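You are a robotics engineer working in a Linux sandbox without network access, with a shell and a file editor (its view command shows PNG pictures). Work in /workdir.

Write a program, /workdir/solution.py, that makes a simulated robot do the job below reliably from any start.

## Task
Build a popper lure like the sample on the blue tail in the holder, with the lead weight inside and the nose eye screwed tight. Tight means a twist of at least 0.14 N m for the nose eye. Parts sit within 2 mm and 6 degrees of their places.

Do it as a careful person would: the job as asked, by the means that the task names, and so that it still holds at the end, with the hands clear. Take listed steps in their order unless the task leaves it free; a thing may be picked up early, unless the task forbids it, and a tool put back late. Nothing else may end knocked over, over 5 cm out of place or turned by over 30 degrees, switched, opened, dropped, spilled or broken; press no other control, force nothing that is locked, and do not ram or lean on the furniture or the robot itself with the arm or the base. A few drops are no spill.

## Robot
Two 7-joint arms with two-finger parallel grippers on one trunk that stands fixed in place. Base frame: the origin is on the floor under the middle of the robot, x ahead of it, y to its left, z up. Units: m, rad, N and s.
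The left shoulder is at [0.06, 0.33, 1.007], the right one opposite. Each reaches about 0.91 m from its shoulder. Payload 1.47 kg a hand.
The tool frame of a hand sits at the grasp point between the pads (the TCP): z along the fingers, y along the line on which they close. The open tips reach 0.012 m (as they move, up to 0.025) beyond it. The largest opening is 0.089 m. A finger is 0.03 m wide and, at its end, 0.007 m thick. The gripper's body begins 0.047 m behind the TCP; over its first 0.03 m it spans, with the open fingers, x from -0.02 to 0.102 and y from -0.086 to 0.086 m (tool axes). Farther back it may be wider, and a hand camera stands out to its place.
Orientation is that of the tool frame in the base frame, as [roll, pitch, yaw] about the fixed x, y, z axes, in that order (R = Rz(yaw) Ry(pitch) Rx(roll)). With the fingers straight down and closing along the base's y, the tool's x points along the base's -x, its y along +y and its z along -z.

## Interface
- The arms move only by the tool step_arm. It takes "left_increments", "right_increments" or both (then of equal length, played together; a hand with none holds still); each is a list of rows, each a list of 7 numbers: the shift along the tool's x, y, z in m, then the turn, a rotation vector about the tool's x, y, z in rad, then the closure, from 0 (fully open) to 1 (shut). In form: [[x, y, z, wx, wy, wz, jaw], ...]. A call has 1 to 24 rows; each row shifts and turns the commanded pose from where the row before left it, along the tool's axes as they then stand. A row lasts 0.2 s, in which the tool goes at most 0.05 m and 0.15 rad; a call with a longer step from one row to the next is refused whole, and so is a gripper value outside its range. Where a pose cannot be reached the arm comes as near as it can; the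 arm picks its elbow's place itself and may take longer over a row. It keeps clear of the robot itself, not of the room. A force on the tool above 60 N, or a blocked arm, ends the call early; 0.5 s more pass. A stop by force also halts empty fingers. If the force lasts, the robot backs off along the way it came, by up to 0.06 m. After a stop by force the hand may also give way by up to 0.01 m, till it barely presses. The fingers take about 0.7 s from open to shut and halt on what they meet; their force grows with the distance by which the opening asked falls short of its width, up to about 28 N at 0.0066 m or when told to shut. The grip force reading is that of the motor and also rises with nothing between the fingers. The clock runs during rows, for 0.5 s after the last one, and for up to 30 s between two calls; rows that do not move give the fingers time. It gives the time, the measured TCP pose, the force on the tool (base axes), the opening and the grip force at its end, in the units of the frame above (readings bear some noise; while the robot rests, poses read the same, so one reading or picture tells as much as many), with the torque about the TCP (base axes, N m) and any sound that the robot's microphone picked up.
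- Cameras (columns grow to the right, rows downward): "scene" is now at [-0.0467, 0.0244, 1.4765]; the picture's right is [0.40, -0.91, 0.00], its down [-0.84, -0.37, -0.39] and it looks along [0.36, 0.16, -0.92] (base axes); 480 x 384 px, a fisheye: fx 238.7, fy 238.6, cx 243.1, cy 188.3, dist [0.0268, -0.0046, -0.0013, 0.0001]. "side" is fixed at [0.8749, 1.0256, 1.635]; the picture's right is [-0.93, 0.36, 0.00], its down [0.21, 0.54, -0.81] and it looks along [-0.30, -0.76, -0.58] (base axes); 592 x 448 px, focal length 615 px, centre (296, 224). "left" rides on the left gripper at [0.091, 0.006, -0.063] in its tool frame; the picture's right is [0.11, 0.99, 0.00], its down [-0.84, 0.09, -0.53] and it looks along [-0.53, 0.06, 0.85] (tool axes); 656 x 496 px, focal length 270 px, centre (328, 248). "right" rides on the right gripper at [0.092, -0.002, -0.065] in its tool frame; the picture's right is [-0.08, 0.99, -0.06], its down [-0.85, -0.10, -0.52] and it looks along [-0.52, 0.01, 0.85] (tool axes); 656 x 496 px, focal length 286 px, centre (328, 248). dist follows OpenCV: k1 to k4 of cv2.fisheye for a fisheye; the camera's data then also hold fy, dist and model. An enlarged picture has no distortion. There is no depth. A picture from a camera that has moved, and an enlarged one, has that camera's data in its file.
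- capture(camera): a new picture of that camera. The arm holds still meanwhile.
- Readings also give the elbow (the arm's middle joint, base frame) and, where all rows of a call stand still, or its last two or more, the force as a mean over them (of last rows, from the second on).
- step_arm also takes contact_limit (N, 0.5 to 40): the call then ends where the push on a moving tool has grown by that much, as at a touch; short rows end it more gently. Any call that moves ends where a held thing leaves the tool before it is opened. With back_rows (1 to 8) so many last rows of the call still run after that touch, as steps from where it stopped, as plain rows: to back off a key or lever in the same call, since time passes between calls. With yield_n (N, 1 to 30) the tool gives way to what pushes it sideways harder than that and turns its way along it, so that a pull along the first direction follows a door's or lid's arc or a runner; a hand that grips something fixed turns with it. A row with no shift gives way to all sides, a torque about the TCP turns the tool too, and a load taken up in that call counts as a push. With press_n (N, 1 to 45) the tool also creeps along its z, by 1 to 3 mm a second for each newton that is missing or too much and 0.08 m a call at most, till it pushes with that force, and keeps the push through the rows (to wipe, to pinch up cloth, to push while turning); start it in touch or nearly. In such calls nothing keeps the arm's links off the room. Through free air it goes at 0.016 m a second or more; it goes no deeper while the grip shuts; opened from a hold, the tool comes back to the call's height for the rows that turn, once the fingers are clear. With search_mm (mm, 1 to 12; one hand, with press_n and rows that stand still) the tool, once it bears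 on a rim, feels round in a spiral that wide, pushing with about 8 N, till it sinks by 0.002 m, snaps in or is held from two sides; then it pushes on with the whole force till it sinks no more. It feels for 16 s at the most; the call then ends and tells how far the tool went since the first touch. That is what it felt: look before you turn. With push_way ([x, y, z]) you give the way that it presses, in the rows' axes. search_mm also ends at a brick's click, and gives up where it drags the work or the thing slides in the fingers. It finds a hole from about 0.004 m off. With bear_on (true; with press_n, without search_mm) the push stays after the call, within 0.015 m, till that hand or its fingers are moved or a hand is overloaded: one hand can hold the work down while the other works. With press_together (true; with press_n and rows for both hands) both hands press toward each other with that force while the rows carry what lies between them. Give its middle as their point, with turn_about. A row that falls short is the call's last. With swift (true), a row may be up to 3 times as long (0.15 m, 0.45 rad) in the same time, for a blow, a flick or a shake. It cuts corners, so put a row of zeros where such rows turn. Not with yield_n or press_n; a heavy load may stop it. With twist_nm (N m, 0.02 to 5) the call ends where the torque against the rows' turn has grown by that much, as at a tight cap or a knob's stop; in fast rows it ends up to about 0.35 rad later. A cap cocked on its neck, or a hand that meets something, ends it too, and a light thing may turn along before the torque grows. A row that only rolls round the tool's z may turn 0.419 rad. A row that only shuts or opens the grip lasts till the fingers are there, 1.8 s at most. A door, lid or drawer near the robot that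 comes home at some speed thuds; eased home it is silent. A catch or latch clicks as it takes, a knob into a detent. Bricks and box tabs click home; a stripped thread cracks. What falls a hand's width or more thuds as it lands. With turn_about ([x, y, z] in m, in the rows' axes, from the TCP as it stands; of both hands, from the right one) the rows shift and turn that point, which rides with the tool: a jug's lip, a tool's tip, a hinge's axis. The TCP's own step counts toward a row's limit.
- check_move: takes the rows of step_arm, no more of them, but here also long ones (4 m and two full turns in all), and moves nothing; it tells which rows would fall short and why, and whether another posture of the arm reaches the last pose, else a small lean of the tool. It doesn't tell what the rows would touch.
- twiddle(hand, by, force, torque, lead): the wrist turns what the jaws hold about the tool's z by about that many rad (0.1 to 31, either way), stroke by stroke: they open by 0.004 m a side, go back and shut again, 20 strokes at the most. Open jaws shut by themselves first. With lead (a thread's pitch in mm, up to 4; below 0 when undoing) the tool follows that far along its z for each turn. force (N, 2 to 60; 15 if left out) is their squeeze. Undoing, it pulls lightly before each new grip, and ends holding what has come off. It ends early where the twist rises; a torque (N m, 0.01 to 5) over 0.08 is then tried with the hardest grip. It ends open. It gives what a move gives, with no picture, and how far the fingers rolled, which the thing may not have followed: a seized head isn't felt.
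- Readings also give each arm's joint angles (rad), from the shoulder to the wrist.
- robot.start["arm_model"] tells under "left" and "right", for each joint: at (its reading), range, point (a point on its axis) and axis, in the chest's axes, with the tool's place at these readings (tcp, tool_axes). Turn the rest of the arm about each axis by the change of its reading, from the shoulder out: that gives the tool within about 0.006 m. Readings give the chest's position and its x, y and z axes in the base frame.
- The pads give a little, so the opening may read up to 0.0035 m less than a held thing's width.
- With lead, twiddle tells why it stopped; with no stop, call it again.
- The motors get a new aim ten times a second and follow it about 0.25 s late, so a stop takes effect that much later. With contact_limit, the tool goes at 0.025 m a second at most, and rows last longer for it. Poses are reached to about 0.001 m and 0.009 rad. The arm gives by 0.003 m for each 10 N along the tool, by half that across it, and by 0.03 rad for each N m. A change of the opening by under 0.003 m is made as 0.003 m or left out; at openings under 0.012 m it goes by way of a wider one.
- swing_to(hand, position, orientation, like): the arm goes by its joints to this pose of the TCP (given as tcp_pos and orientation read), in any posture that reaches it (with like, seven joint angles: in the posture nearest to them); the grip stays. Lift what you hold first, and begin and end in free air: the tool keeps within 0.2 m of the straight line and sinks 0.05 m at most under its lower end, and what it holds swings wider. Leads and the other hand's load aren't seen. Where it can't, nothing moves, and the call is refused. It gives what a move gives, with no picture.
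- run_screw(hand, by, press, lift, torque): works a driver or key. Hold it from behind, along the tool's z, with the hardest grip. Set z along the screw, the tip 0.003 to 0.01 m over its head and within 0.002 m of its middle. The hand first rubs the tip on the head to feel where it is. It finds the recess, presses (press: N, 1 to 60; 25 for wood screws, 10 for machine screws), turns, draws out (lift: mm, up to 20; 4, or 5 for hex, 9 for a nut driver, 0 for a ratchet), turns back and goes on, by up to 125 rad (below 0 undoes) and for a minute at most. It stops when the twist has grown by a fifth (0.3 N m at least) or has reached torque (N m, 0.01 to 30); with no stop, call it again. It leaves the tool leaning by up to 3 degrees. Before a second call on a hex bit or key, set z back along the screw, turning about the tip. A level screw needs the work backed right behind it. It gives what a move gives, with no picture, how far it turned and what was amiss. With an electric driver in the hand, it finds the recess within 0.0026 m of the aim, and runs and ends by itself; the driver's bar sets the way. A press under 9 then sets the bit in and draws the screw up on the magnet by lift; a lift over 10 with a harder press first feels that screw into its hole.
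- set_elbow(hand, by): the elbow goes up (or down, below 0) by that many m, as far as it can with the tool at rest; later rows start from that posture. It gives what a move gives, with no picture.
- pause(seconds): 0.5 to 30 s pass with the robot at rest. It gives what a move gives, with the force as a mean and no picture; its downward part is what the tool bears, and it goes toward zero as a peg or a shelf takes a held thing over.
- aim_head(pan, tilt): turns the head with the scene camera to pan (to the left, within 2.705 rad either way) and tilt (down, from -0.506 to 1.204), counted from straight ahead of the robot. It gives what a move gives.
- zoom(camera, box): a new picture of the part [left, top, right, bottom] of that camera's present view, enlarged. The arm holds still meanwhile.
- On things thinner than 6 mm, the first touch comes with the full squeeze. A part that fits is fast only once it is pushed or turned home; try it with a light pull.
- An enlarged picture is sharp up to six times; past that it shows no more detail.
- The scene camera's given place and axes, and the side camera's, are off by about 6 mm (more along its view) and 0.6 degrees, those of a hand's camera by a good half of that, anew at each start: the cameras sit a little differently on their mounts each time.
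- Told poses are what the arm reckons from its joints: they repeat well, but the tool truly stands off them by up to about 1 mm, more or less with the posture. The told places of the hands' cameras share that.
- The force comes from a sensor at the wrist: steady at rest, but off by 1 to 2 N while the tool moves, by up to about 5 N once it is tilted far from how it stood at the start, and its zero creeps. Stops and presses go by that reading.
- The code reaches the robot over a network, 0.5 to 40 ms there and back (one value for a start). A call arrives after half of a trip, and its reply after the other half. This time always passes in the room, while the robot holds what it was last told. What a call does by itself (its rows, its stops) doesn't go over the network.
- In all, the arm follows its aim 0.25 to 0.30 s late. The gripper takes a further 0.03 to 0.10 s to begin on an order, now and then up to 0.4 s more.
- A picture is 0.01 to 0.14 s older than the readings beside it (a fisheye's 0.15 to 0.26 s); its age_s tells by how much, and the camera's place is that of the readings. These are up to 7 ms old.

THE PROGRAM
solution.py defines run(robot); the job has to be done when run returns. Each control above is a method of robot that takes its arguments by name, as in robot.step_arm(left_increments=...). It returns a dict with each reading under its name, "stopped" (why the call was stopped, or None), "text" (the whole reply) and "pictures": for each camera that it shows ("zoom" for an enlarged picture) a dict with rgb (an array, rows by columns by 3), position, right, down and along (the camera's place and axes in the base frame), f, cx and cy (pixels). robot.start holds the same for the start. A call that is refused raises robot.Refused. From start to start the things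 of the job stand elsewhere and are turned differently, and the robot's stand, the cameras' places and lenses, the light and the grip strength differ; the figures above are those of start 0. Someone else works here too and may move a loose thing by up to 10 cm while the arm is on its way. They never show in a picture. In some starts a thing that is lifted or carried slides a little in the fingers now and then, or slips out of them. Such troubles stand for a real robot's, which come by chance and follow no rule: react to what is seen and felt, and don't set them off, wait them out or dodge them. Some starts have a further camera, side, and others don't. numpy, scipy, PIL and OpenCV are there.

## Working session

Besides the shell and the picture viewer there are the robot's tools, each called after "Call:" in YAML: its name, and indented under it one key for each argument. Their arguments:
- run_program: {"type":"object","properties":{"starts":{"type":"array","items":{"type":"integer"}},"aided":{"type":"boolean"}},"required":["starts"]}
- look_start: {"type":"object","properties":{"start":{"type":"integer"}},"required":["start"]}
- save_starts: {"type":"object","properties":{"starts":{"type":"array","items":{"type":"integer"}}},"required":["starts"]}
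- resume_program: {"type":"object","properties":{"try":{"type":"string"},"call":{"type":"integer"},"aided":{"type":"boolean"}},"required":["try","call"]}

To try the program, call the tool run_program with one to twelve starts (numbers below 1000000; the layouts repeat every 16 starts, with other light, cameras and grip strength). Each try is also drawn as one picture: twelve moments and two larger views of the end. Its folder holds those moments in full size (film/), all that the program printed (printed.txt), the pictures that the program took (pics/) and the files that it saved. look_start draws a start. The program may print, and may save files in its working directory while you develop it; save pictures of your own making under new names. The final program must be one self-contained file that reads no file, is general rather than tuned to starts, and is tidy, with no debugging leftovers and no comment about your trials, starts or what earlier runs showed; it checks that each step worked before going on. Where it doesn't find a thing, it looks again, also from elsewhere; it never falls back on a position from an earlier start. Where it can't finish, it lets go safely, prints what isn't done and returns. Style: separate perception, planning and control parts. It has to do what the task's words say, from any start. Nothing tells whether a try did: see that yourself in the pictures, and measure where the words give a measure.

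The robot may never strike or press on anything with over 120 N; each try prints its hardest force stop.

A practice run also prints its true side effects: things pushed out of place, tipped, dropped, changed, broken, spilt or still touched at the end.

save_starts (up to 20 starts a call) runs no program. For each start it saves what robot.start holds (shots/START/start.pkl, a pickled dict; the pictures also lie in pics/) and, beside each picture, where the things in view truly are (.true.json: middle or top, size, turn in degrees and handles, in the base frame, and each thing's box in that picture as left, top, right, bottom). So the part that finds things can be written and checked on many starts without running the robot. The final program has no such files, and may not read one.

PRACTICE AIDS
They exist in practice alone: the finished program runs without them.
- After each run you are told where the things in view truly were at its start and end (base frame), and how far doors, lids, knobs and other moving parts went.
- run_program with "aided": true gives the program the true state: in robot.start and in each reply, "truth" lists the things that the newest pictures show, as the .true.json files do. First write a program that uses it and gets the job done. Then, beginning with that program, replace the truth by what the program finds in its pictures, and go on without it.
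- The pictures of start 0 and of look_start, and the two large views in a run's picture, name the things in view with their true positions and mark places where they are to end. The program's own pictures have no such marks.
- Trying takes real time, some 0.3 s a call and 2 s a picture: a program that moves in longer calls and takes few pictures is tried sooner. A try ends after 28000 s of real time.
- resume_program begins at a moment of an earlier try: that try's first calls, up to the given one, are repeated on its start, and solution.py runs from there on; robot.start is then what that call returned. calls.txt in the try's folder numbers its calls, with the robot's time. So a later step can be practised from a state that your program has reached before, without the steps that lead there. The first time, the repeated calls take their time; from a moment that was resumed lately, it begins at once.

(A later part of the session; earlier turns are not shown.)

```bash
cd /workdir && sed -n 620,1130p solution.py
```

```text
def turn_to_painted_eye(view, pose):
    """The head's pose with the turn that its painted eye shows. With none in front, they face sideways."""
    band = circle(22 * MM, PAINTED_EYE_HEIGHT, 180)
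    outward, facing = unit(band * LEVEL), unit((view.camera.p - pose.p) * LEVEL)
    red, green, blue = view.colours(view.project(pose.p + band)[None])[0].T
    yellow = (green - blue > 0.3 * red + 5) & (outward @ facing > 0.4)
    if yellow.sum() < 4:
        return Pose(pose.p).spun(heading(facing))
    pose = Pose(pose.p).spun(heading(outward[yellow].mean(0)) - np.pi / 2)
    _, pose = best(slide_outline(view, PAINTED_HEAD, pose.spun(angle), 0, 0.3 * MM)
                   for angle in np.arange(-16, 17, 2) * DEG)
    return fit_outline(view, PAINTED_HEAD, pose, MM, 0.05 * UP)[1]


def find_threaded(view, part, place):
    """How well a part shows on the wire, in its place or a little higher, and its pose."""
    facing = unit((view.camera.p - place.p) * LEVEL)
    shape = {WEIGHT: WEIGHT_TOP, NOSE: NOSE_TOP}.get(part, part.shape)
    turns = np.arange(0, part.period, 5 * DEG) if part in (COLLAR, NOSE) else [0]
    _, pose = best(slide_outline(view, shape, place.spun(angle).shifted(rise * UP), 3 * MM, 0.4 * MM, facing)
                   for angle in turns for rise in np.arange(0, 11, 5) * MM)
    match, pose = settle(view, shape, pose, [0.7 * MM, 0.7 * MM, 2 * MM], [0.01, 0.01, 0.1], part.middle)
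    return match * (pose.p[2] > place.p[2] - 3 * MM), turn_to_painted_eye(view, pose) if part is HEAD else pose


class Bench:
    """What is known of the things on the bench."""

    def __init__(self, tail):
        self.tail = tail
        self.sample = None
        self.loose = {}
        self.threaded = []
        self.bare_spots = []

    @property
    def tip(self):
        return self.tail.p + WIRE_LENGTH * UP

    @property
    def table(self):
        return self.tail.p[2] - TAIL_HEIGHT

    def place(self, part):
        return self.tail.shifted(part.seat * UP)

    def on_table(self, point):
        return np.append(point[:2], self.table)

    def resting(self, part, pose):
        return part.resting(pose.R, self.on_table(pose(part.middle)))

    def missing(self):
        """The parts whose places are not known, the easiest to see first."""
        return [part for part in (HEAD, BODY, COLLAR, WEIGHT, NOSE) if part not in [*self.loose, *self.threaded]]

    def note_tip(self, tip):
        self.tail = self.tail.shifted(tip - self.tip)

    def note_loose(self, part, pose):
        self.loose[part] = pose
        self.bare_spots.append(pose(part.middle))

    def note_sample(self, sample):
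        """The first sight of the sample also settles which end of the holder the hook ring is to face."""
        if sample and not self.sample and not self.threaded and sample.axis @ self.tail.R[:, 0] < 0:
            self.tail = self.tail.spun(np.pi)
        self.sample = sample or self.sample

    def clouds(self, but=None):
        """Points over the surface of each known thing."""
        things = {**self.loose, **{part: self.place(part) for part in self.threaded}}
        clouds = [pose(part.shape.cloud) for part, pose in things.items() if part is not but]
        clouds += [self.tail(box_cloud(HOLDER_BOX)), self.tail(TAIL.cloud), self.tip + WIRE.cloud]
        return clouds + ([self.sample(SAMPLE_CLOUD)] if self.sample else [])


# =============================================================================
# Planning
# =============================================================================

class Kinematics:
    """The postures of one arm, with the elbow up and tucked in."""

    ELBOW_ROOM = {1: 0.12, -1: 0.012}   # behind and beside the left shoulder, and the right one, which is by a shelf
    HAND_LENGTH, WRIST_OFFSET = 0.247, 0.076
    EASY_REACH, MOST_REACH = 0.43, 0.632
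    WRIST_ACROSS = 0.15
    LEAST_AGILITY = 0.042
    LEAST_WRIST_BEND = 0.3

    def __init__(self, model, chest):
        self.at = np.array(model["at"])
        self.low, self.high = np.array(model["range"]).T
        self.points = chest(model["point"])
        self.axes = unit(np.array(model["axis"])) @ chest.R.T
        self.tool = chest * Pose(model["tcp"], Rotation.from_matrix(np.array(model["tool_axes"]).T).as_matrix())
        self.shoulder = self.points[0]
        self.outward = np.sign(self.shoulder[1])

    def forward(self, joints):
        """The tool's pose, and a point and the direction of each joint's axis."""
        R, p = np.eye(3), np.zeros(3)
        points, axes = np.empty((7, 3)), np.empty((7, 3))
        for i, turn in enumerate(self.axes * (joints - self.at)[:, None]):
            points[i], axes[i] = R @ self.points[i] + p, R @ self.axes[i]
            R = R @ rotation(turn)
            p = points[i] - R @ self.points[i]
        return Pose(p, R) * self.tool, points, axes

    def bearing(self, point):
        return heading(point - self.shoulder)

    def twist(self, tool):
        """The tool's turn about the vertical, from where its camera is on the side away from the shoulder."""
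        return wrap(azimuth_of(tool) - self.bearing(tool.p))

    def sweep(self, start, goal, step):
        """Poses that lead to a goal, with the wrist turning the way round that its joints allow."""
        ends = [np.r_[tool.p, self.bearing(tool.p) + self.twist(tool), lean_of(tool)] for tool in (start, goal)]
        change = ends[1] - ends[0]
        count = int(max(np.linalg.norm(change[:3]), 0.3 * np.linalg.norm(change[3:])) / step) + 2
        return [Pose(x[:3], tool_axes(*x[3:])) for x in np.linspace(*ends, count)[1:-1]] + [goal]

    def to_wrist(self, pose):
        return pose.p - self.HAND_LENGTH * pose.axis - self.shoulder

    def spare_reach(self, pose):
        """Roughly how much farther the wrist could be from the shoulder."""
        x, y, along = self.to_wrist(pose) @ pose.R
        return self.MOST_REACH - np.hypot(along, np.hypot(x, y) - self.WRIST_OFFSET)

    def eased(self, pose):
        """The pose, shifted level till the wrist is neither too near the shoulder nor too far from it."""
        out = self.to_wrist(pose) * LEVEL
        near, far = self.EASY_REACH - np.linalg.norm(out), 1.2 * (0.015 - self.spare_reach(pose))
        return pose.shifted((max(near, 0) - max(far, 0)) * unit(out))

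    def follow(self, pose, joints, free=np.ones(7)):
        """The posture for a pose that grows out of `joints`, or None."""
        joints = np.array(joints, float)
        for _ in range(40):
            tool, points, axes = self.forward(joints)
            error = np.r_[pose.p - tool.p, 0.3 * cv2.Rodrigues(pose.R @ tool.R.T)[0].ravel()]
            if np.linalg.norm(error) < 2e-4:
                return joints
            jacobian = np.c_[np.cross(axes, tool.p - points), 0.3 * axes].T * free
            step = jacobian.T @ np.linalg.solve(jacobian @ jacobian.T + 1e-4 * np.eye(6), error)
            joints += step * min(1, 0.4 / np.abs(step).max())
        return None

    def is_easy(self, joints, floor=lambda points: 0):
        """Whether a posture is off stops and singularities, with the elbow in and the forearm over the `floor`."""
        if joints is None or np.any((joints < self.low + 0.2) | (joints > self.high - 0.2)):
            return False
        tool, points, axes = self.forward(joints)
        agility = np.linalg.svd(np.c_[np.cross(axes, tool.p - points), 0.3 * axes], compute_uv=False)[-1]
        elbow, wrist = points[3], points[5:]
        forearm = np.r_[np.linspace(elbow, wrist[0], 8), wrist[1:]]
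        return (agility > self.LEAST_AGILITY and joints[5] > self.LEAST_WRIST_BEND
                and max((elbow - self.shoulder) * [-1, self.outward, 0]) < self.ELBOW_ROOM[self.outward]
                and min(wrist[:, 1] * self.outward) > -self.WRIST_ACROSS and np.all(forearm[:, 2] > floor(forearm)))

    def posture(self, pose):
        """An easy posture for a pose, or None."""
        if self.spare_reach(pose) < 0:
            return None
        for swivel in (0.0, 0.35, -0.35):
            seed = np.array([self.axes[0, 2] * self.bearing(pose.p - 0.2 * pose.axis), 0.2, swivel, 1.5, 0, 1.0, 0])
            seed[6] = heading(self.forward(seed)[0].R.T @ pose.R[:, 0]) * self.axes[0, 2]
            joints = self.follow(pose, seed, np.array([1, 1, 0, 1, 1, 1, 1]))
            if joints is not None and self.is_easy(wrap(joints)):
                return wrap(joints)
        return None

    def can_follow(self, path, floor):
        """Whether the arm can take up the first pose and go straight on through the others."""
        joints = self.posture(path[0])
        for pose in along_path(path, 0.05, 0.25):
            if not self.is_easy(joints, floor):
                return False
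            joints = self.follow(pose, joints)
        return self.is_easy(joints, floor)


def along_path(path, shift, turn, about=(0, 0, 0)):
    """Steps no longer than `shift` and `turn`, in which the tool's point `about` goes straight from pose to pose."""
    steps = []
    for start, goal in zip(path, path[1:]):
        swing, run = rotation_vector(goal.R @ start.R.T), goal(about) - start(about)
        count = np.ceil(max(np.linalg.norm(goal.p - start.p) / shift, np.linalg.norm(swing) / turn) - 0.01)
        steps += [start.turned(k / count * swing, start(about)).shifted(k / count * run) for k in np.arange(count) + 1]
    return steps


def tool_axes(azimuth, lean):
    """Fingers down, then swung by `lean` toward `azimuth`, which is also the camera's side."""
    return rotation(azimuth * UP) @ rotation([0, -lean, 0]) @ np.diag([1.0, -1.0, -1.0])


def azimuth_of(tool):
    return heading(tool.R[:, 1]) + np.pi / 2


def lean_of(tool):
    return np.arctan2(tool.R[2, 0], -tool.R[2, 2])


def pinch(point, azimuth, lean, width, overlap):
    """The tool's pose that has a point well between the pads, while they reach `overlap` below it."""
    sine, cosine = abs(np.sin(lean)), np.cos(lean)
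    inset = max((overlap - PAD_CORNER) / (sine + cosine), PAD_CORNER * (1 - 2 * sine))
    across = (inset + PAD_CORNER - PAD_HALF_WIDTH) * (1 if lean >= 0 else -1)
    along = fingertip(width) - PAD_CORNER - (overlap - PAD_CORNER - inset * sine) / cosine
    axes = tool_axes(azimuth, lean)
    return Pose(point - axes @ [across, 0, along], axes)


def rest_pose(arm):
    return Pose(arm.shoulder + [0.5, max(0.1 * arm.outward, 0), 0.22], tool_axes(0, 5 * DEG))


def first_viewpoints(arm):
    """Poses from which the hand's camera looks down on what stands before the robot."""
    return [Pose(arm.shoulder + [ahead, -inward * arm.outward, 0.1], tool_axes(0, 35 * DEG))
            for ahead, inward in ((0.48, 0.33), (0.48, 0.45), (0.54, 0.18), (0.58, 0.33))]


def gripper_boxes(opening):
    return np.r_[finger_boxes(opening), PALM_BOXES + np.array([[-4 * MM], [4 * MM]])]


def farthest(tool, boxes, direction):
    """How far boxes on the tool reach in a direction."""
    return tool.p @ direction + np.max(boxes * (direction @ tool.R), axis=1).sum(1).max()


def gap(tool, boxes, cloud):
    """The least distance between boxes on the tool and some points."""
    local = tool.inverse()(cloud)[:, None]
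    outside = np.maximum(np.abs(local - boxes.mean(1)) - np.ptp(boxes, axis=1) / 2, 0)
    return np.sqrt(np.einsum("ijk,ijk->ij", outside, outside).min())


def room_at(spot, cloud):
    """The level distance from a spot to the nearest of some points."""
    return np.linalg.norm((cloud - spot) * LEVEL, axis=1).min()


def pads_close_freely(tool, part, pose):
    """Whether nothing that sticks out of the part is in the way of the pads."""
    boxes = finger_boxes(part.width + MM) + np.outer([-1, 1], [4, 0, 4]) * MM
    return gap(tool, boxes, pose(part.shape.cloud)) > 0


@dataclass
class Transfer:
    """A way to take a part from where it rests to the wire, or to a better spot on the table."""

    arm: Kinematics
    part: Part
    source: Pose
    goal: Pose
    grip: Pose      # the tool in the part's frame
    to_wire: bool


class Planner:
    """Chooses grasps, paths and viewpoints. The arms are listed with the one at work first."""

    CLEAR_HEIGHT = 0.045    # of the gripper's lowest point over the wire's tip
    TRAVEL_HEIGHT = 0.07
    TRAVEL_LEAN = 35 * DEG
    WRIST_HEIGHT = 0.075    # over what is under it
    WORK_DEPTH = 0.14       # of the free part of the bench behind the holder
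    LEAST_ROOM = 2.5 * MM
    AMPLE_ROOM = 12 * MM
    CARRY_ROOM = 15 * MM
    PUSH_LENGTH = 55 * MM

    def __init__(self, bench, arms):
        self.bench, self.arms = bench, arms

    def raised(self, tool, height):
        return tool.shifted(max(self.bench.tip[2] + height + farthest(tool, gripper_boxes(0.03), -UP), 0) * UP)

    def approach(self, arm, tool):
        """The way down to a pose: from one fit for travel, by one straight over it."""
        over = self.raised(tool, self.CLEAR_HEIGHT)
        axes = tool_axes(azimuth_of(tool), np.clip(lean_of(tool), -self.TRAVEL_LEAN, self.TRAVEL_LEAN))
        return [arm.eased(self.raised(Pose(over.p, axes), self.TRAVEL_HEIGHT)), over, tool]

    def can_follow(self, arm, *tools):
        """Whether the arm can come down to the first pose, go through the others and rise again."""
        path = self.approach(arm, tools[0]) + list(tools[1:-1])
        path += self.approach(arm, tools[-1])[::-1] if len(tools) > 1 else []
        return min(map(arm.spare_reach, path)) > 0 and arm.can_follow(path, self.forearm_floor)

    def forearm_floor(self, points):
        over_wire = np.linalg.norm((points - self.bench.tip) * LEVEL, axis=1) < self.WRIST_HEIGHT
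        return np.where(over_wire, self.bench.tip[2], self.bench.table) + self.WRIST_HEIGHT

    def stand_off(self, transfer):
        """The tool's pose to which a part is carried: just over its spot, or by the wire's tip but not hiding it."""
        tool = transfer.goal * transfer.grip
        if not transfer.to_wire:
            return tool.shifted(self.CARRY_ROOM * UP)
        aside = (transfer.part.width / 2 + 10 * MM) * unit(np.cross(tool.R[:, 1], UP)) * (lean_of(tool) < 80 * DEG)
        return tool.shifted(self.bench.tip + aside + 18 * MM * UP - transfer.goal.p)

    def carry(self, transfer):
        """The tool's way from the grasp to the stand-off, no higher than the things between them call for."""
        held = transfer.grip.inverse()(transfer.part.shape.cloud)
        boxes = np.r_[gripper_boxes(transfer.part.width), [[held.min(0), held.max(0)]]]
        cloud = np.concatenate(self.bench.clouds(but=transfer.part))

        def is_clear(tool):
            return -farthest(tool, boxes, -UP) > self.bench.tip[2] + self.CARRY_ROOM or (
                -farthest(tool, PALM_BOXES, -UP) > self.bench.table + self.WRIST_HEIGHT
                and self.overreach(tool, boxes) == 0 and gap(tool, boxes, cloud) > self.CARRY_ROOM)

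        path, goal = [transfer.source * transfer.grip], self.stand_off(transfer)
        for tool in transfer.arm.sweep(path[0], goal.at_height(path[0].p[2]), 0.025):
            tool = tool.shifted(self.CARRY_ROOM * UP)
            while not is_clear(tool):
                tool = tool.shifted(10 * MM * UP)
            height = max(tool.p[2], path[-1].p[2])
            path += [path[-1].at_height(height), tool.at_height(height), tool]
        return path + [goal]

    def can_carry(self, transfer):
        tool = transfer.goal * transfer.grip
        return self.can_follow(transfer.arm, tool) and self.can_follow(transfer.arm, *self.carry(transfer), tool)

    def overreach(self, tool, boxes):
        """How far boxes on the tool reach in among the things at the back of the bench."""
        return max(farthest(tool, boxes, AHEAD) - self.bench.tail.p[0] - self.WORK_DEPTH, 0)

    def crowding(self, tool, opening, cloud):
        """A cost for the nearness of things as the tool comes down; infinite if it might touch one."""
        boxes = gripper_boxes(opening)
        if -farthest(tool, PALM_BOXES, -UP) < self.bench.table + 8 * MM:
            return np.inf
        room = self.AMPLE_ROOM
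        for rise in (0, 0.03, 0.08):
            room = min(room, gap(tool.shifted(rise * UP), boxes, cloud))
            if room < self.LEAST_ROOM:
                return np.inf
        return 4 * (1 - room / self.AMPLE_ROOM) + self.overreach(tool, boxes) / 0.02

    def grasps(self, part, pose):
        """Arms and tool poses that can take a resting part, the best first."""
        point = pose(part.grip * UP)
        square, skews = heading(pose.axis), (0, -15, 15, -30, 30) if part is NOSE else (0,)
        if stands(pose):
            point[2] = self.bench.table + part.grip
            square, skews = pose.yaw + np.pi / 2, (0,) if part is NOSE else range(0, 180, 15)
        overlap = min(part.overlap, point[2] - self.bench.table - 0.6 * MM)
        best_lean = -45 if upside_down(pose) else part.lean
        cloud, options = np.concatenate(self.bench.clouds(but=part)), []
        for side, skew, lean in product((0, 180), skews, (-45, -25, 0, 10, 25, 38, 50)):
            tool = pinch(point, square + (side + skew) * DEG, lean * DEG, part.width, overlap)
            if pads_close_freely(tool, part, pose):
                cost = self.crowding(tool, part.opening, cloud)
                cost += (abs(lean - best_lean) + 2 * abs(skew) * (part is NOSE)) / 30
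                options += [(cost + self.effort(arm, tool), arm, tool) for arm in self.arms if cost < np.inf]
        return ((arm, tool) for _, arm, tool in sorted(options, key=itemgetter(0)) if self.can_follow(arm, tool))

    def effort(self, arm, tool):
        """A cost for a change of arms, a twisted wrist and a reach across the robot."""
        return self.arms.index(arm) + abs(arm.twist(tool)) / 2 + max(-tool.p[1] * arm.outward, 0) / 0.1

    def to_wire(self, part, pose):
        """A transfer that takes a resting part to the wire in one go, or None."""
        cloud = np.concatenate(self.bench.clouds(but=part))
        goals = [self.bench.tail.shifted(part.let_go * UP).spun(angle) for angle in np.arange(0, 360, 15) * DEG]
        for arm, tool in islice(self.grasps(part, pose), 30):
            grip = pose.inverse() * tool
            for goal in sorted(goals, key=lambda goal: self.effort(arm, goal * grip)) if grip.R[2, 2] < 0.4 else ():
                transfer = Transfer(arm, part, pose, goal, grip, to_wire=True)
                if self.crowding(goal * grip, part.width + MM, cloud) < np.inf and self.can_carry(transfer):
                    return transfer
        return None

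    def free_spots(self, part):
        """Spots on the table among those where parts have lain, the roomiest first."""
        cloud = np.concatenate(self.bench.clouds(but=part))
        spots = [self.bench.on_table((a + b) / 2) for a, b in product(self.bench.bare_spots, repeat=2)]
        rooms = [(room_at(spot, cloud), Pose(spot)) for spot in spots]
        return [pose.p for pose in distinct([room for room in rooms if room[0] > 0.04], 4)]

    def to_better_spot(self, part, pose):
        """Moves and turns a part so that it can go on the wire. One that is upside down is laid on its side."""
        cloud, spots = np.concatenate(self.bench.clouds(but=part)), self.free_spots(part)
        for arm, tool in islice(self.grasps(part, pose), 40):
            grip = pose.inverse() * tool
            axes = rotation(np.pi / 2 * upside_down(pose) * tool.R[:, 1]) @ pose.R
            goals = [part.resting(rotation(angle * UP) @ axes, spot)
                     for spot in spots for angle in np.arange(0, 360, 30) * DEG]
            for goal in goals:
                transfer = Transfer(arm, part, pose, goal, grip, to_wire=False)
                if (self.crowding(goal * grip, part.opening, cloud) < 1
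                        and self.can_carry(transfer) and self.to_wire(part, goal)):
                    return transfer
        return None

    def transfer(self, part):
        """The next transfer that gets a part nearer to the wire, of itself or of a part in its way; or None."""
        pose = self.bench.loose[part]
        asides = (self.to_better_spot(other, place) for other, place in self.bench.loose.items()
                  if other is not part and room_at(pose(part.middle), place(other.shape.cloud)) < part.width + 15 * MM)
        return self.to_wire(part, pose) or self.to_better_spot(part, pose) or next(filter(None, asides), None)

    def push_ways(self, part):
        """Directions in which a hemmed-in part can slide and roll on without harm, the roomiest first."""
        cloud, middle = np.concatenate(self.bench.clouds(but=part)), self.bench.loose[part](part.middle)
        spots, options = np.array([self.bench.tail.p, *self.bench.bare_spots])[:, :2], []
        low, high = spots.min(0) + [0.02, 0], spots.max(0) + [0.06, 0]
        for way in circle(1, 0, 24):
            rooms = [room_at(middle + run * way, cloud) for run in np.linspace(0, self.PUSH_LENGTH, 6)]
            end = (middle + self.PUSH_LENGTH * way)[:2]
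            if (np.all((low < end) & (end < high)) and rooms[0] < self.PUSH_LENGTH
                    and min(rooms) > min(rooms[0] - 2 * MM, max(part.width, part.height) / 2)):
                options.append((0.02 * way @ AHEAD - rooms[-1], way))
        return [way for _, way in sorted(options, key=itemgetter(0))]

    def push(self, part):
        """An arm, and the ends of a move in which its shut fingers slide a part into the open; or None."""
        others, own = np.concatenate(self.bench.clouds(but=part)), self.bench.loose[part](part.shape.cloud)
        ways = self.push_ways(part)
        point = self.bench.on_table(self.bench.loose[part](part.middle)) + 5 * MM * UP
        point += part.width / 5 * unit(sum(ways, np.zeros(3)))
        tools = [pinch(point, azimuth * DEG, lean * DEG, 0, 4 * MM)
                 for lean in (0, 25, -25, 38, 50, -45, 60) for azimuth in range(0, 360, 15)]
        stances = [(arm, tool) for tool in tools if self.crowding(tool, 0, others) < np.inf
                   for arm in self.arms if self.can_follow(arm, tool)]
        for way, (arm, tool) in product(ways, stances):
            path = [tool, tool.shifted(0.6 * self.PUSH_LENGTH * way)]
            while self.crowding(path[0], 0, own) == np.inf:
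                path.insert(0, path[0].shifted(-5 * MM * way))
            if all(self.crowding(tool, 0, others) < np.inf for tool in path) and self.can_follow(arm, *path):
                return arm, path[0], path[-1]
        return None

    def stroke(self, part, pose, angle, flat):
        """An arm and a tool pose from which it can turn a part on the wire by an angle, or None.

        With `flat`, the pads face the part's flat sides, or lead them by as little as the reach allows.
        """
        point, options = np.append(self.bench.tip[:2], pose.p[2] + part.grip), []
        for arm, lead, lean in product(self.arms, range(0, 360, 10), (36, 42, 30, 48)):
            tools = [pinch(point, pose.yaw - lead * DEG + turn, lean * DEG, part.width, part.overlap)
                     for turn in np.linspace(0, angle, 5)]
            cost = self.effort(arm, tools[2]) + abs(lean - 36) / 60 + flat * (lead % 180)
            options.append((cost, arm, tools))
        upright = Pose(point - part.grip * UP).spun(pose.yaw)
        return next(((arm, tools[0]) for _, arm, tools in sorted(options, key=itemgetter(0))
                     if pads_close_freely(tools[0], part, upright) and self.can_follow(arm, *tools)), None)

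    def reachable(self, tools):
        return (tool for tool in tools if self.can_follow(self.arms[0], tool))

    def wire_viewpoints(self):
        """Poses from which the hand's camera sees both ends of the wire, from different sides."""
        tip = self.bench.tip
        for offset, lean, place in ((0, 25, (0, 0, 50)), (-45, 38, (0, 0, 55)), (0, 40, (120, 0, 90)),
                                    (45, 38, (0, 0, 55)), (35, 60, (20, 0, 80)), (-35, 60, (20, 0, 80)),
                                    (-20, 35, (60, 0, 60)), (20, 35, (60, 0, 60))):
            axes = tool_axes(self.arms[0].bearing(tip) + offset * DEG, lean * DEG)
            yield from self.reachable(self.approach(self.arms[0], Pose(tip - axes @ place * MM, axes))[1:2])

    def table_viewpoints(self):
        """Poses from which the hand's camera looks down on the table round the holder."""
        return self.reachable(Pose(self.bench.tip + [back, aside, 0.13], tool_axes(0, 35 * DEG))
                              for back, aside in ((-0.13, 0.05), (-0.13, -0.1), (-0.13, 0.22), (-0.03, 0.05)))

    def side_viewpoints(self):
        """Poses from which the hand's camera sees the lure from the robot's side."""
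        tip, cloud = self.bench.tip, np.concatenate(self.bench.clouds())
        for lean, azimuth in product((72, 80, 64), np.array([0, -20, 20, -40, 40]) * DEG):
            camera = Pose(tip + rotation(azimuth * UP) @ [-0.145, 0, 0.07], tool_axes(azimuth, lean * DEG))
            tool = camera * Pose(-CAMERA_PLACE)
            if self.crowding(tool, FULL_OPENING, cloud) < 1:
                yield from self.reachable([tool])


# =============================================================================
# Control
# =============================================================================

OUT_OF_REACH = "out of reach"


class Setback(Exception):
    """A step did not work."""


class Link:
    """The robot and its latest readings."""

    def __init__(self, robot):
        self.robot = robot
        self.readings = dict(robot.start)
        self.last_control = None

    def call(self, control, **arguments):
        try:
            reply = getattr(self.robot, control)(**arguments)
        except self.robot.Refused as refusal:
```

```bash
cd /workdir && sed -n 1130,1666p solution.py
```

```text
        except self.robot.Refused as refusal:
            raise Setback(f"{control} was refused: {refusal}") from refusal
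        self.readings.update(reply)
        self.last_control = control
        return reply


class Hand:
    """One arm with its gripper and camera."""

    ROW_TIME = 0.2
    MOST_ROWS = 24

    def __init__(self, link, side):
        self.link, self.side = link, side
        start = link.readings
        chest = Pose(start["chest position"], np.array(start["chest axes"]).T)
        self.arm = Kinematics(start["arm_model"][side], chest)
        self.opening = FULL_OPENING
        self.mount = Pose()
        self.wire_tip = None    # as this arm reckons it
        self.first_view = View(start["pictures"][side])
        self.first_pose = self.aim = self.pose

    def reading(self, name):
        return np.array(self.link.readings[f"{self.side}_{name}"])

    @property
    def pose(self):
        return Pose(self.reading("tcp_pos"), Rotation.from_euler("xyz", self.reading("orientation")).as_matrix())

    @property
    def width(self):
        return float(self.reading("gripper_width"))

    def play(self, poses, **stops):
        """Goes through the poses, one a row. Returns why it ended early, or None."""
        rows = []
        for pose in poses:
            step = self.aim.inverse() * pose
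            row = np.r_[step.p, rotation_vector(step.R), 1 - self.opening / FULL_OPENING].round(4)
            self.aim = self.aim * Pose(row[:3], rotation(row[3:6]))
            rows.append(row.tolist())
        reply = self.link.call("step_arm", **{f"{self.side}_increments": rows}, **stops)
        stopped = reply["stopped"] or (OUT_OF_REACH if OUT_OF_REACH in reply["text"] else None)
        if stopped or "press_n" in stops:
            self.aim = self.pose
        return stopped

    def move(self, *goals, speed=0.2, spin=0.7, about=(0, 0, 0), **stops):
        """Takes the tool's point `about` straight from goal to goal. Returns why it ended early, or None."""
        poses = along_path([self.aim, *goals], speed * self.ROW_TIME, spin * self.ROW_TIME, about)
        for first in range(0, len(poses), self.MOST_ROWS):
            stopped = self.play(poses[first:first + self.MOST_ROWS], **stops)
            if stopped:
                return stopped
        return None

    def is_at(self, goal):
        miss = goal.inverse() * self.pose
        return np.linalg.norm(miss.p) < 5 * MM and np.linalg.norm(rotation_vector(miss.R)) < 5 * DEG

    def check_arrival(self, goal, stopped):
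        for _ in range(3):
            if self.is_at(goal):
                return
            self.link.call("pause", seconds=0.5)
        raise Setback(f"the {self.side} hand stopped short ({stopped or 'for no given reason'})")

    def go(self, *goals, **manner):
        """Moves where nothing should be in the way."""
        self.check_arrival(goals[-1], self.move(*goals, **manner))

    def turn(self, angle, axis):
        """Turns the tool about the vertical through a point."""
        self.go(self.aim.turned(angle * UP, axis), about=self.aim.inverse()(axis), spin=0.5)

    def lower(self, goal, force, speed=0.025):
        """Moves down till the goal or a touch. Returns by how much it fell short."""
        stopped = self.move(goal, speed=speed, contact_limit=force)
        return self.pose.p[2] - goal.p[2] if stopped else 0.0

    def swing(self, goal):
        """Takes up the planned posture for a pose, unless the arm has it already."""
        joints = self.arm.posture(goal)
        if joints is None or np.abs(joints - self.reading("joint angles")).max() < 0.2:
            return
        try:
            reply = self.link.call("swing_to", hand=self.side, position=goal.p.tolist(), like=joints.tolist(),
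                                   orientation=Rotation.from_matrix(goal.R).as_euler("xyz").tolist())
        except Setback:
            return      # nothing has moved
        self.aim = self.pose if reply["stopped"] else goal
        self.check_arrival(goal, reply["stopped"])

    def cross(self, goal):
        """Goes to a pose through free air, and there tucks the elbow in again."""
        stopped = self.move(*map(self.arm.eased, self.arm.sweep(self.aim, goal, 0.04)[:-1]), goal)
        if stopped in (None, OUT_OF_REACH):
            self.swing(goal)
        self.check_arrival(goal, stopped)

    def set_opening(self, opening):
        self.opening = float(np.clip(opening, 0, FULL_OPENING))
        self.play([self.aim] * 2)

    def holds(self, part):
        return 0.8 * part.width < self.width < part.width + 3 * MM

    def twist(self, axis):
        """The torque on the tool about the vertical through a point."""
        return (self.reading("ft_torque") + np.cross(self.pose.p - axis, self.reading("contact_force")))[2]

    def steady(self):
        if self.link.last_control in ("step_arm", "swing_to"):
            self.link.call("pause", seconds=0.5)

    def as_view(self, picture):
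        return View(picture, self.mount).without(self.pose(box_corners(box)) for box in finger_boxes(self.width))

    def look(self):
        self.steady()
        return self.as_view(self.link.call("capture", camera=self.side)["pictures"][self.side])

    def look_at(self, point, size):
        """An enlarged picture that shows `size` metres round the point."""
        self.steady()
        lens, point = self.first_view, (self.first_pose * self.pose.inverse())(point)
        point = (lens.told * (lens.told * self.mount).inverse())(point)
        half = np.clip(size * lens.pixels_per_metre(point) / lens.size[1], 1 / 6, 1) * lens.size / 2
        middle = np.clip(lens.project(point), half, lens.size - half)
        box = np.r_[middle - half, middle + half].astype(int).tolist()
        return self.as_view(self.link.call("zoom", camera=self.side, box=box)["pictures"]["zoom"])


class Job:
    """The steps of the job. One hand works at a time while the other rests."""

    ATTEMPTS = 9
    HOVER = 55 * MM
    NUDGES = np.array([[0, 0, 0], [0, 0, 0], *circle(1.5, 0, 6)]) * MM
    STROKE = 90 * DEG
    MOST_STROKES = 50
    DRAG = 1.0 * DEG        # by which screwing turns the parts under the nose eye
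    PLAY = 2.0 * DEG        # by which it turns the tail in the holder
    SNUG = 0.08             # N m
    TIGHT = 0.21            # N m; what is asked, and a margin for the sensor

    def __init__(self, robot):
        link = Link(robot)
        self.hands = [Hand(link, side) for side in ("right", "left")]
        self.bench = None
        self.load = None
        self.surveys = 0
        self.to_do = list(PARTS)

    @property
    def hand(self):
        return self.hands[0]

    @property
    def planner(self):
        return Planner(self.bench, [hand.arm for hand in self.hands])

    def build(self):
        for hand in reversed(self.hands):
            hand.swing(rest_pose(hand.arm))
            hand.cross(rest_pose(hand.arm))
        self.bench = Bench(self.find_tail())
        self.calibrate()
        self.change_hands()
        self.calibrate()
        for retries in (2, 1, 0):
            while self.to_do:
                self.mount(self.to_do[0])
                self.to_do.pop(0)
            if self.head_is_in_line():
                return
            self.to_do = [HEAD, NOSE]
            if retries:
                print("Screwing has turned the head: loosening the nose eye to set it again.")
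                self.loosen()
        raise Setback("the head does not stay in line")

    def mount(self, part):
        for _ in range(self.ATTEMPTS):
            try:
                if part not in self.bench.threaded:
                    self.fetch(part)
                if part is NOSE:
                    self.screw_on()
                else:
                    self.align(part)
                return
            except Setback as setback:
                print(f"Setback with the {part.name}: {setback}.")
                self.let_go()
                self.bench.loose.clear()
        raise Setback(f"the {part.name} could not be mounted")

    def withdraw(self):
        if self.bench:
            self.let_go()
        self.hand.cross(rest_pose(self.hand.arm))

    # Getting about

    def change_hands(self):
        self.withdraw()
        self.hands.reverse()

    def use(self, arm):
        """Puts an arm to work."""
        if arm is not self.hand.arm:
            self.change_hands()
            self.bench.note_tip(self.hand.wire_tip)

    def rise(self):
        high, over, _ = self.planner.approach(self.hand.arm, self.hand.aim)
        self.hand.go(over)
        self.hand.move(high)

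    def travel(self, tool, opening):
        """Goes up, across and down to a pose."""
        self.rise()
        high, over, _ = self.planner.approach(self.hand.arm, tool)
        self.hand.cross(high)
        self.hand.opening = opening
        self.hand.go(over, tool)

    def let_go(self):
        """Puts back what the hand carries, and takes the hand up clear of all things."""
        if self.load and self.hand.holds(self.load.part):
            self.load.goal, self.load.to_wire = self.load.source, False
            with suppress(Setback):
                self.travel(self.planner.stand_off(self.load), 0)
                self.put_down()
        self.load = None
        if self.hand.opening == 0:
            self.hand.set_opening(max(self.hand.width + 12 * MM, NOSE.opening))
        self.rise()

    # Looking

    def find_tail(self):
        for tool in first_viewpoints(self.hand.arm):
            self.hand.cross(tool)
            for guess in tail_guesses(self.hand.look()):
                tail = confirm_tail(self.hand.look_at(guess.p, 0.1), guess)
                if tail:
                    return tail
        raise Setback("the blue tail was not found")

    def sight_wire(self, tool):
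        with suppress(Setback):     # any place near this one will do
            self.travel(tool, FULL_OPENING)
        tail = self.bench.tail
        return sight_wire(self.hand.look_at(tail.p, 0.085), self.hand.look_at(self.bench.tip, 0.05), tail)

    def calibrate(self):
        """Looks at the wire from several sides, to learn the camera's mount and the holder's pose."""
        sightings = list(islice(filter(None, map(self.sight_wire, self.planner.wire_viewpoints())), 5))
        if len(sightings) < 3:
            raise Setback("the wire was not seen well enough")
        tail = self.bench.tail
        self.hand.mount, self.hand.wire_tip = solve_mount(sightings, tail)
        self.bench.tail = tail.spun(wrap(holder_yaw(sightings) - tail.yaw, np.pi))
        self.bench.note_tip(self.hand.wire_tip)

    def survey(self):
        """Looks over the table, from place after place, till all loose parts are found."""
        bench, tools = self.bench, list(self.planner.table_viewpoints())
        for _ in tools:
            self.travel(tools[self.surveys % len(tools)], FULL_OPENING)
            self.surveys += 1
            view = self.hand.look()
            bench.note_sample(find_sample(view, bench.tail))
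            tiles = [self.hand.look_at(bench.on_table(view.camera.p) + [ahead, aside, 0], 0.25)
                     for ahead, aside in product((-0.02, 0.17), (-0.135, 0.135))]
            for least_match in (SURE_MATCH, GOOD_MATCH):
                for part in bench.missing():
                    self.search(part, [tile.without(bench.clouds()) for tile in tiles], least_match)
            if not bench.missing():
                return

    def search(self, part, tiles, least_match):
        """Has a close look at each likely place of a part."""
        match, pose = 0, None
        for guess in (guess for tilt in part.tilts for guess in part_guesses(tiles, part, tilt, self.bench.table)):
            view = self.hand.look_at(guess(part.middle), 0.1).without(self.bench.clouds())
            match, pose = best([(match, pose), identify(view, part, guess(part.middle), self.bench.table)])
            if match > SURE_MATCH:
                break
        if match > least_match:
            self.bench.note_loose(part, pose)

    def inspect(self, part):
        """The pose of a part that should be on the wire."""
        place = self.bench.place(part)
        for tool in islice(self.planner.side_viewpoints(), 3):
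            self.travel(tool, FULL_OPENING)
            view = self.hand.look_at(place(part.middle) + 5 * MM * UP, 0.04 + part.width)
            match, pose = find_threaded(view, part, place)
            if match > FAIR_MATCH:
                return pose
        self.bench.threaded.remove(part)
        raise Setback("it is not to be seen")

    def head_is_in_line(self):
        """Whether the head still faces as the tail does, with the nose eye tight."""
        return abs(wrap(self.inspect(HEAD).yaw - self.bench.tail.yaw + self.PLAY, HEAD.period)) < 4.5 * DEG

    def check_load(self):
        """Sees how the part sits in the fingers, and where the wire's tip is beside it."""
        self.check_grip()
        hand, load = self.hand, self.load
        expected = hand.pose * load.grip.inverse()
        view = hand.look_at(expected(load.part.middle), 0.035 + load.part.width)
        match, pose = find_held(view, load.part, expected, hand.pose.R[:, 1])
        if match > FAIR_MATCH:
            load.grip = pose.inverse() * hand.pose
        support, tip = find_tip(hand.look_at(self.bench.tip, 0.03), self.bench.tip)
        return tip if support > 0.6 else self.bench.tip

    # Handling

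    def fetch(self, part):
        """Brings a part onto the wire, by way of a better spot on the table if need be."""
        if part not in self.bench.loose:
            self.survey()
        if part not in self.bench.loose:
            self.bench.threaded.append(part)    # the wire is the last place left to look at
            return
        for _ in range(4):
            transfer = self.planner.transfer(part)
            if transfer is None:
                self.push(part)
                break
            self.use(transfer.arm)
            if self.hover(transfer):
                self.pick(transfer)
                self.carry()
                if transfer.to_wire:
                    self.thread()
                    return
                self.put_down()
        raise Setback("no grip on it leads to the wire")

    def push(self, part):
        """Slides a part away from what hems it in, if there is room for that."""
        plan = self.planner.push(part)
        if plan:
            arm, start, end = plan
            self.use(arm)
            self.travel(start.shifted(self.HOVER * UP), 0)
            if self.hand.lower(start, force=4) < 2.5 * MM:
                self.hand.move(end, speed=0.025, contact_limit=4)
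            self.rise()

    def hover(self, transfer):
        """Goes over a part and finds it anew. Returns whether it lies as the plan has it."""
        part = transfer.part
        expected = self.bench.resting(part, transfer.source)
        self.travel((expected * transfer.grip).shifted(self.HOVER * UP), part.opening)
        view = self.hand.look_at(expected(part.middle), 0.04 + part.width)
        match, transfer.source = find_resting(view, part, expected, 8 * MM)
        if match < FAIR_MATCH:
            raise Setback("it is no longer where it was")
        self.bench.loose[part] = transfer.source
        return abs(wrap(transfer.source.yaw - expected.yaw)) < 12 * DEG

    def pick(self, transfer):
        hand, part = self.hand, transfer.part
        grasp = transfer.source * transfer.grip
        hand.go(grasp.shifted(self.HOVER * UP))
        if hand.lower(grasp, force=4) > 2.5 * MM:
            raise Setback("the fingers met something on their way down")
        hand.set_opening(0)
        if not hand.holds(part):
            raise Setback("the fingers did not get hold of it")
        transfer.grip = transfer.source.inverse() * hand.pose
        self.load = transfer
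        del self.bench.loose[part]

    def carry(self):
        path = self.planner.carry(self.load)
        stopped = self.hand.move(*path[1:], speed=0.08, spin=0.5)
        self.check_grip()
        self.hand.check_arrival(path[-1], stopped)

    def check_grip(self):
        if not self.hand.holds(self.load.part):
            raise Setback("it slipped out of the fingers")

    def put_down(self):
        part = self.load.part
        pose = self.bench.resting(part, self.load.goal)
        self.hand.lower(pose * self.load.grip, force=4)
        self.release()
        self.bench.note_loose(part, pose)

    def release(self):
        self.hand.set_opening(self.load.part.opening)
        self.load = None

    def thread(self):
        """Lowers the held part over the wire. Where it meets the tip, it looks again and tries beside that."""
        hand, load, part = self.hand, self.load, self.load.part
        depth = min(WIRE_LENGTH - part.let_go, 16 * MM)
        for nudge in self.NUDGES:
            entry = Pose(self.check_load() + nudge, load.goal.R) * load.grip
            beside = self.planner.stand_off(load)
            hand.go(beside, entry.shifted(12 * MM * UP), speed=0.08)
            if hand.lower(entry.shifted(-depth * UP), force=3, speed=0.012) < 2.2 * MM or not hand.holds(part):
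                break
            hand.go(entry.shifted(18 * MM * UP), beside, speed=0.08)
        else:
            raise Setback("it would not go over the wire")
        if hand.holds(part) and part is not NOSE:
            hand.lower(entry.shifted((part.let_go - WIRE_LENGTH) * UP), force=8)
        self.release()
        self.bench.threaded.append(part)

    def reach_to_turn(self, part, pose, angle, flat=False):
        """Goes over a part on the wire. Returns the tool's pose from which it can turn it by an angle."""
        stroke = self.planner.stroke(part, pose, angle, flat)
        if stroke is None:
            raise Setback("neither arm can turn it")
        arm, tool = stroke
        seen = self.bench.tip
        self.use(arm)
        tool = tool.shifted(self.bench.tip - seen)
        self.travel(tool.shifted(self.HOVER * UP), part.opening)
        return tool

    def align(self, part):
        """Sees that a part sits in its place, and turns it to face as on the sample."""
        for slack in (2, 2, 2.5, 3, 4):
            pose, place = self.inspect(part), self.bench.place(part)
            angle = wrap(place.yaw + self.DRAG - pose.yaw, part.period) if part.period else 0
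            excess = pose.p[2] - place.p[2]
            if abs(angle) < slack * DEG and excess < 3 * MM:
                return
            angle = np.clip(angle, -self.STROKE, self.STROKE)
            tool = self.reach_to_turn(part, pose, angle)
            self.hand.lower(tool, force=4)
            self.hand.set_opening(0)
            self.hand.go(tool.shifted(2 * MM * UP))
            self.hand.turn(angle, self.bench.tip)
            self.hand.lower(self.hand.aim.at_height(tool.p[2] - excess), force=4)
            self.hand.set_opening(part.opening)
        raise Setback("it does not stay in its place")

    def screw_on(self):
        """Screws the nose eye down till it is tight, and sees that it sits on the head."""
        twist = 0
        for _ in range(self.ATTEMPTS):
            pose = self.inspect(NOSE)
            if twist < self.TIGHT:
                twist = self.run_down(pose) if twist < self.SNUG else self.tighten(pose)
            elif pose.p[2] < self.bench.place(NOSE).p[2] + 2 * MM:
                return
            else:
                raise Setback("it is tight but not down on the head")
        raise Setback("it does not come tight")

    def run_down(self, pose):
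        """Turns the nose eye by quarter turns till it resists. Returns the twist that it took."""
        excess, yaw = pose.p[2] - self.bench.place(NOSE).p[2], pose.yaw
        start = self.reach_to_turn(NOSE, pose, -self.STROKE)
        hand, axis = self.hand, self.bench.tip
        about = start.inverse()(axis)
        for count in range(self.MOST_STROKES):
            sunk = start.shifted(-min(count * THREAD_PITCH / 4, excess) * UP)
            lead = (start.yaw - yaw + 8 * DEG) % self.STROKE - 8 * DEG
            first, last = (sunk.turned(-angle * UP, axis) for angle in (lead, self.STROKE))
            if count:
                hand.go(hand.aim.shifted(5 * MM * UP), first.shifted(5 * MM * UP), first, about=about)
            else:
                hand.go(first.shifted(30 * MM * UP), about=about)
                hand.lower(first, force=4)
            width = self.grip_ring()
            if hand.move(last, about=about, spin=0.5, twist_nm=2 * self.SNUG):
                hand.turn(-4 * DEG, axis)      # a stop takes the strain off
            slid, twist = hand.width < width - 3 * MM, self.release_ring()
            if slid or twist > self.SNUG:
                return max(twist, self.SNUG)
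            yaw = hand.pose.yaw
        raise Setback("it turns without end")

    def tighten(self, pose):
        """Turns the nose eye bit by bit, with the pads flat on its ring. Returns the twist that it took."""
        start = self.reach_to_turn(NOSE, pose, -self.STROKE / 3, flat=True)
        hand, axis = self.hand, self.bench.tip
        hand.lower(start, force=4)
        idle = hand.twist(axis)
        self.grip_ring()
        for _ in range(8):
            if hand.twist(axis) - idle < 1.2 * self.TIGHT:
                hand.turn(-self.STROKE / 24, axis)
        return self.release_ring()

    def loosen(self):
        """Turns the nose eye back by half a turn, which frees the head."""
        for _ in range(2):
            start = self.reach_to_turn(NOSE, self.inspect(NOSE), self.STROKE, flat=True)
            self.hand.lower(start, force=4)
            self.grip_ring()
            self.hand.turn(self.STROKE, self.bench.tip)
            self.hand.set_opening(NOSE.opening)

    def grip_ring(self):
        self.hand.set_opening(0)
        if self.hand.width < RING_THICKNESS / 3:
            raise Setback("the fingers missed its ring")
        return self.hand.width

    def release_ring(self):
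        """Eases back, lest the lure spring, and opens. Returns the twist that this takes off the tool."""
        hand, axis = self.hand, self.bench.tip
        strained = hand.twist(axis)
        hand.turn(3 * DEG, axis)
        hand.set_opening(NOSE.opening)
        return strained - hand.twist(axis)


def run(robot):
    job = Job(robot)
    for step in (job.build, job.withdraw):
        try:
            step()
        except Exception as trouble:    # whatever it is, the hands must still let go
            print(f"Stopped: {trouble}.")
    if job.to_do:
        print("Not mounted:", ", ".join(part.name for part in job.to_do))
    else:
        print("The lure is built and its nose eye is tight.")
```

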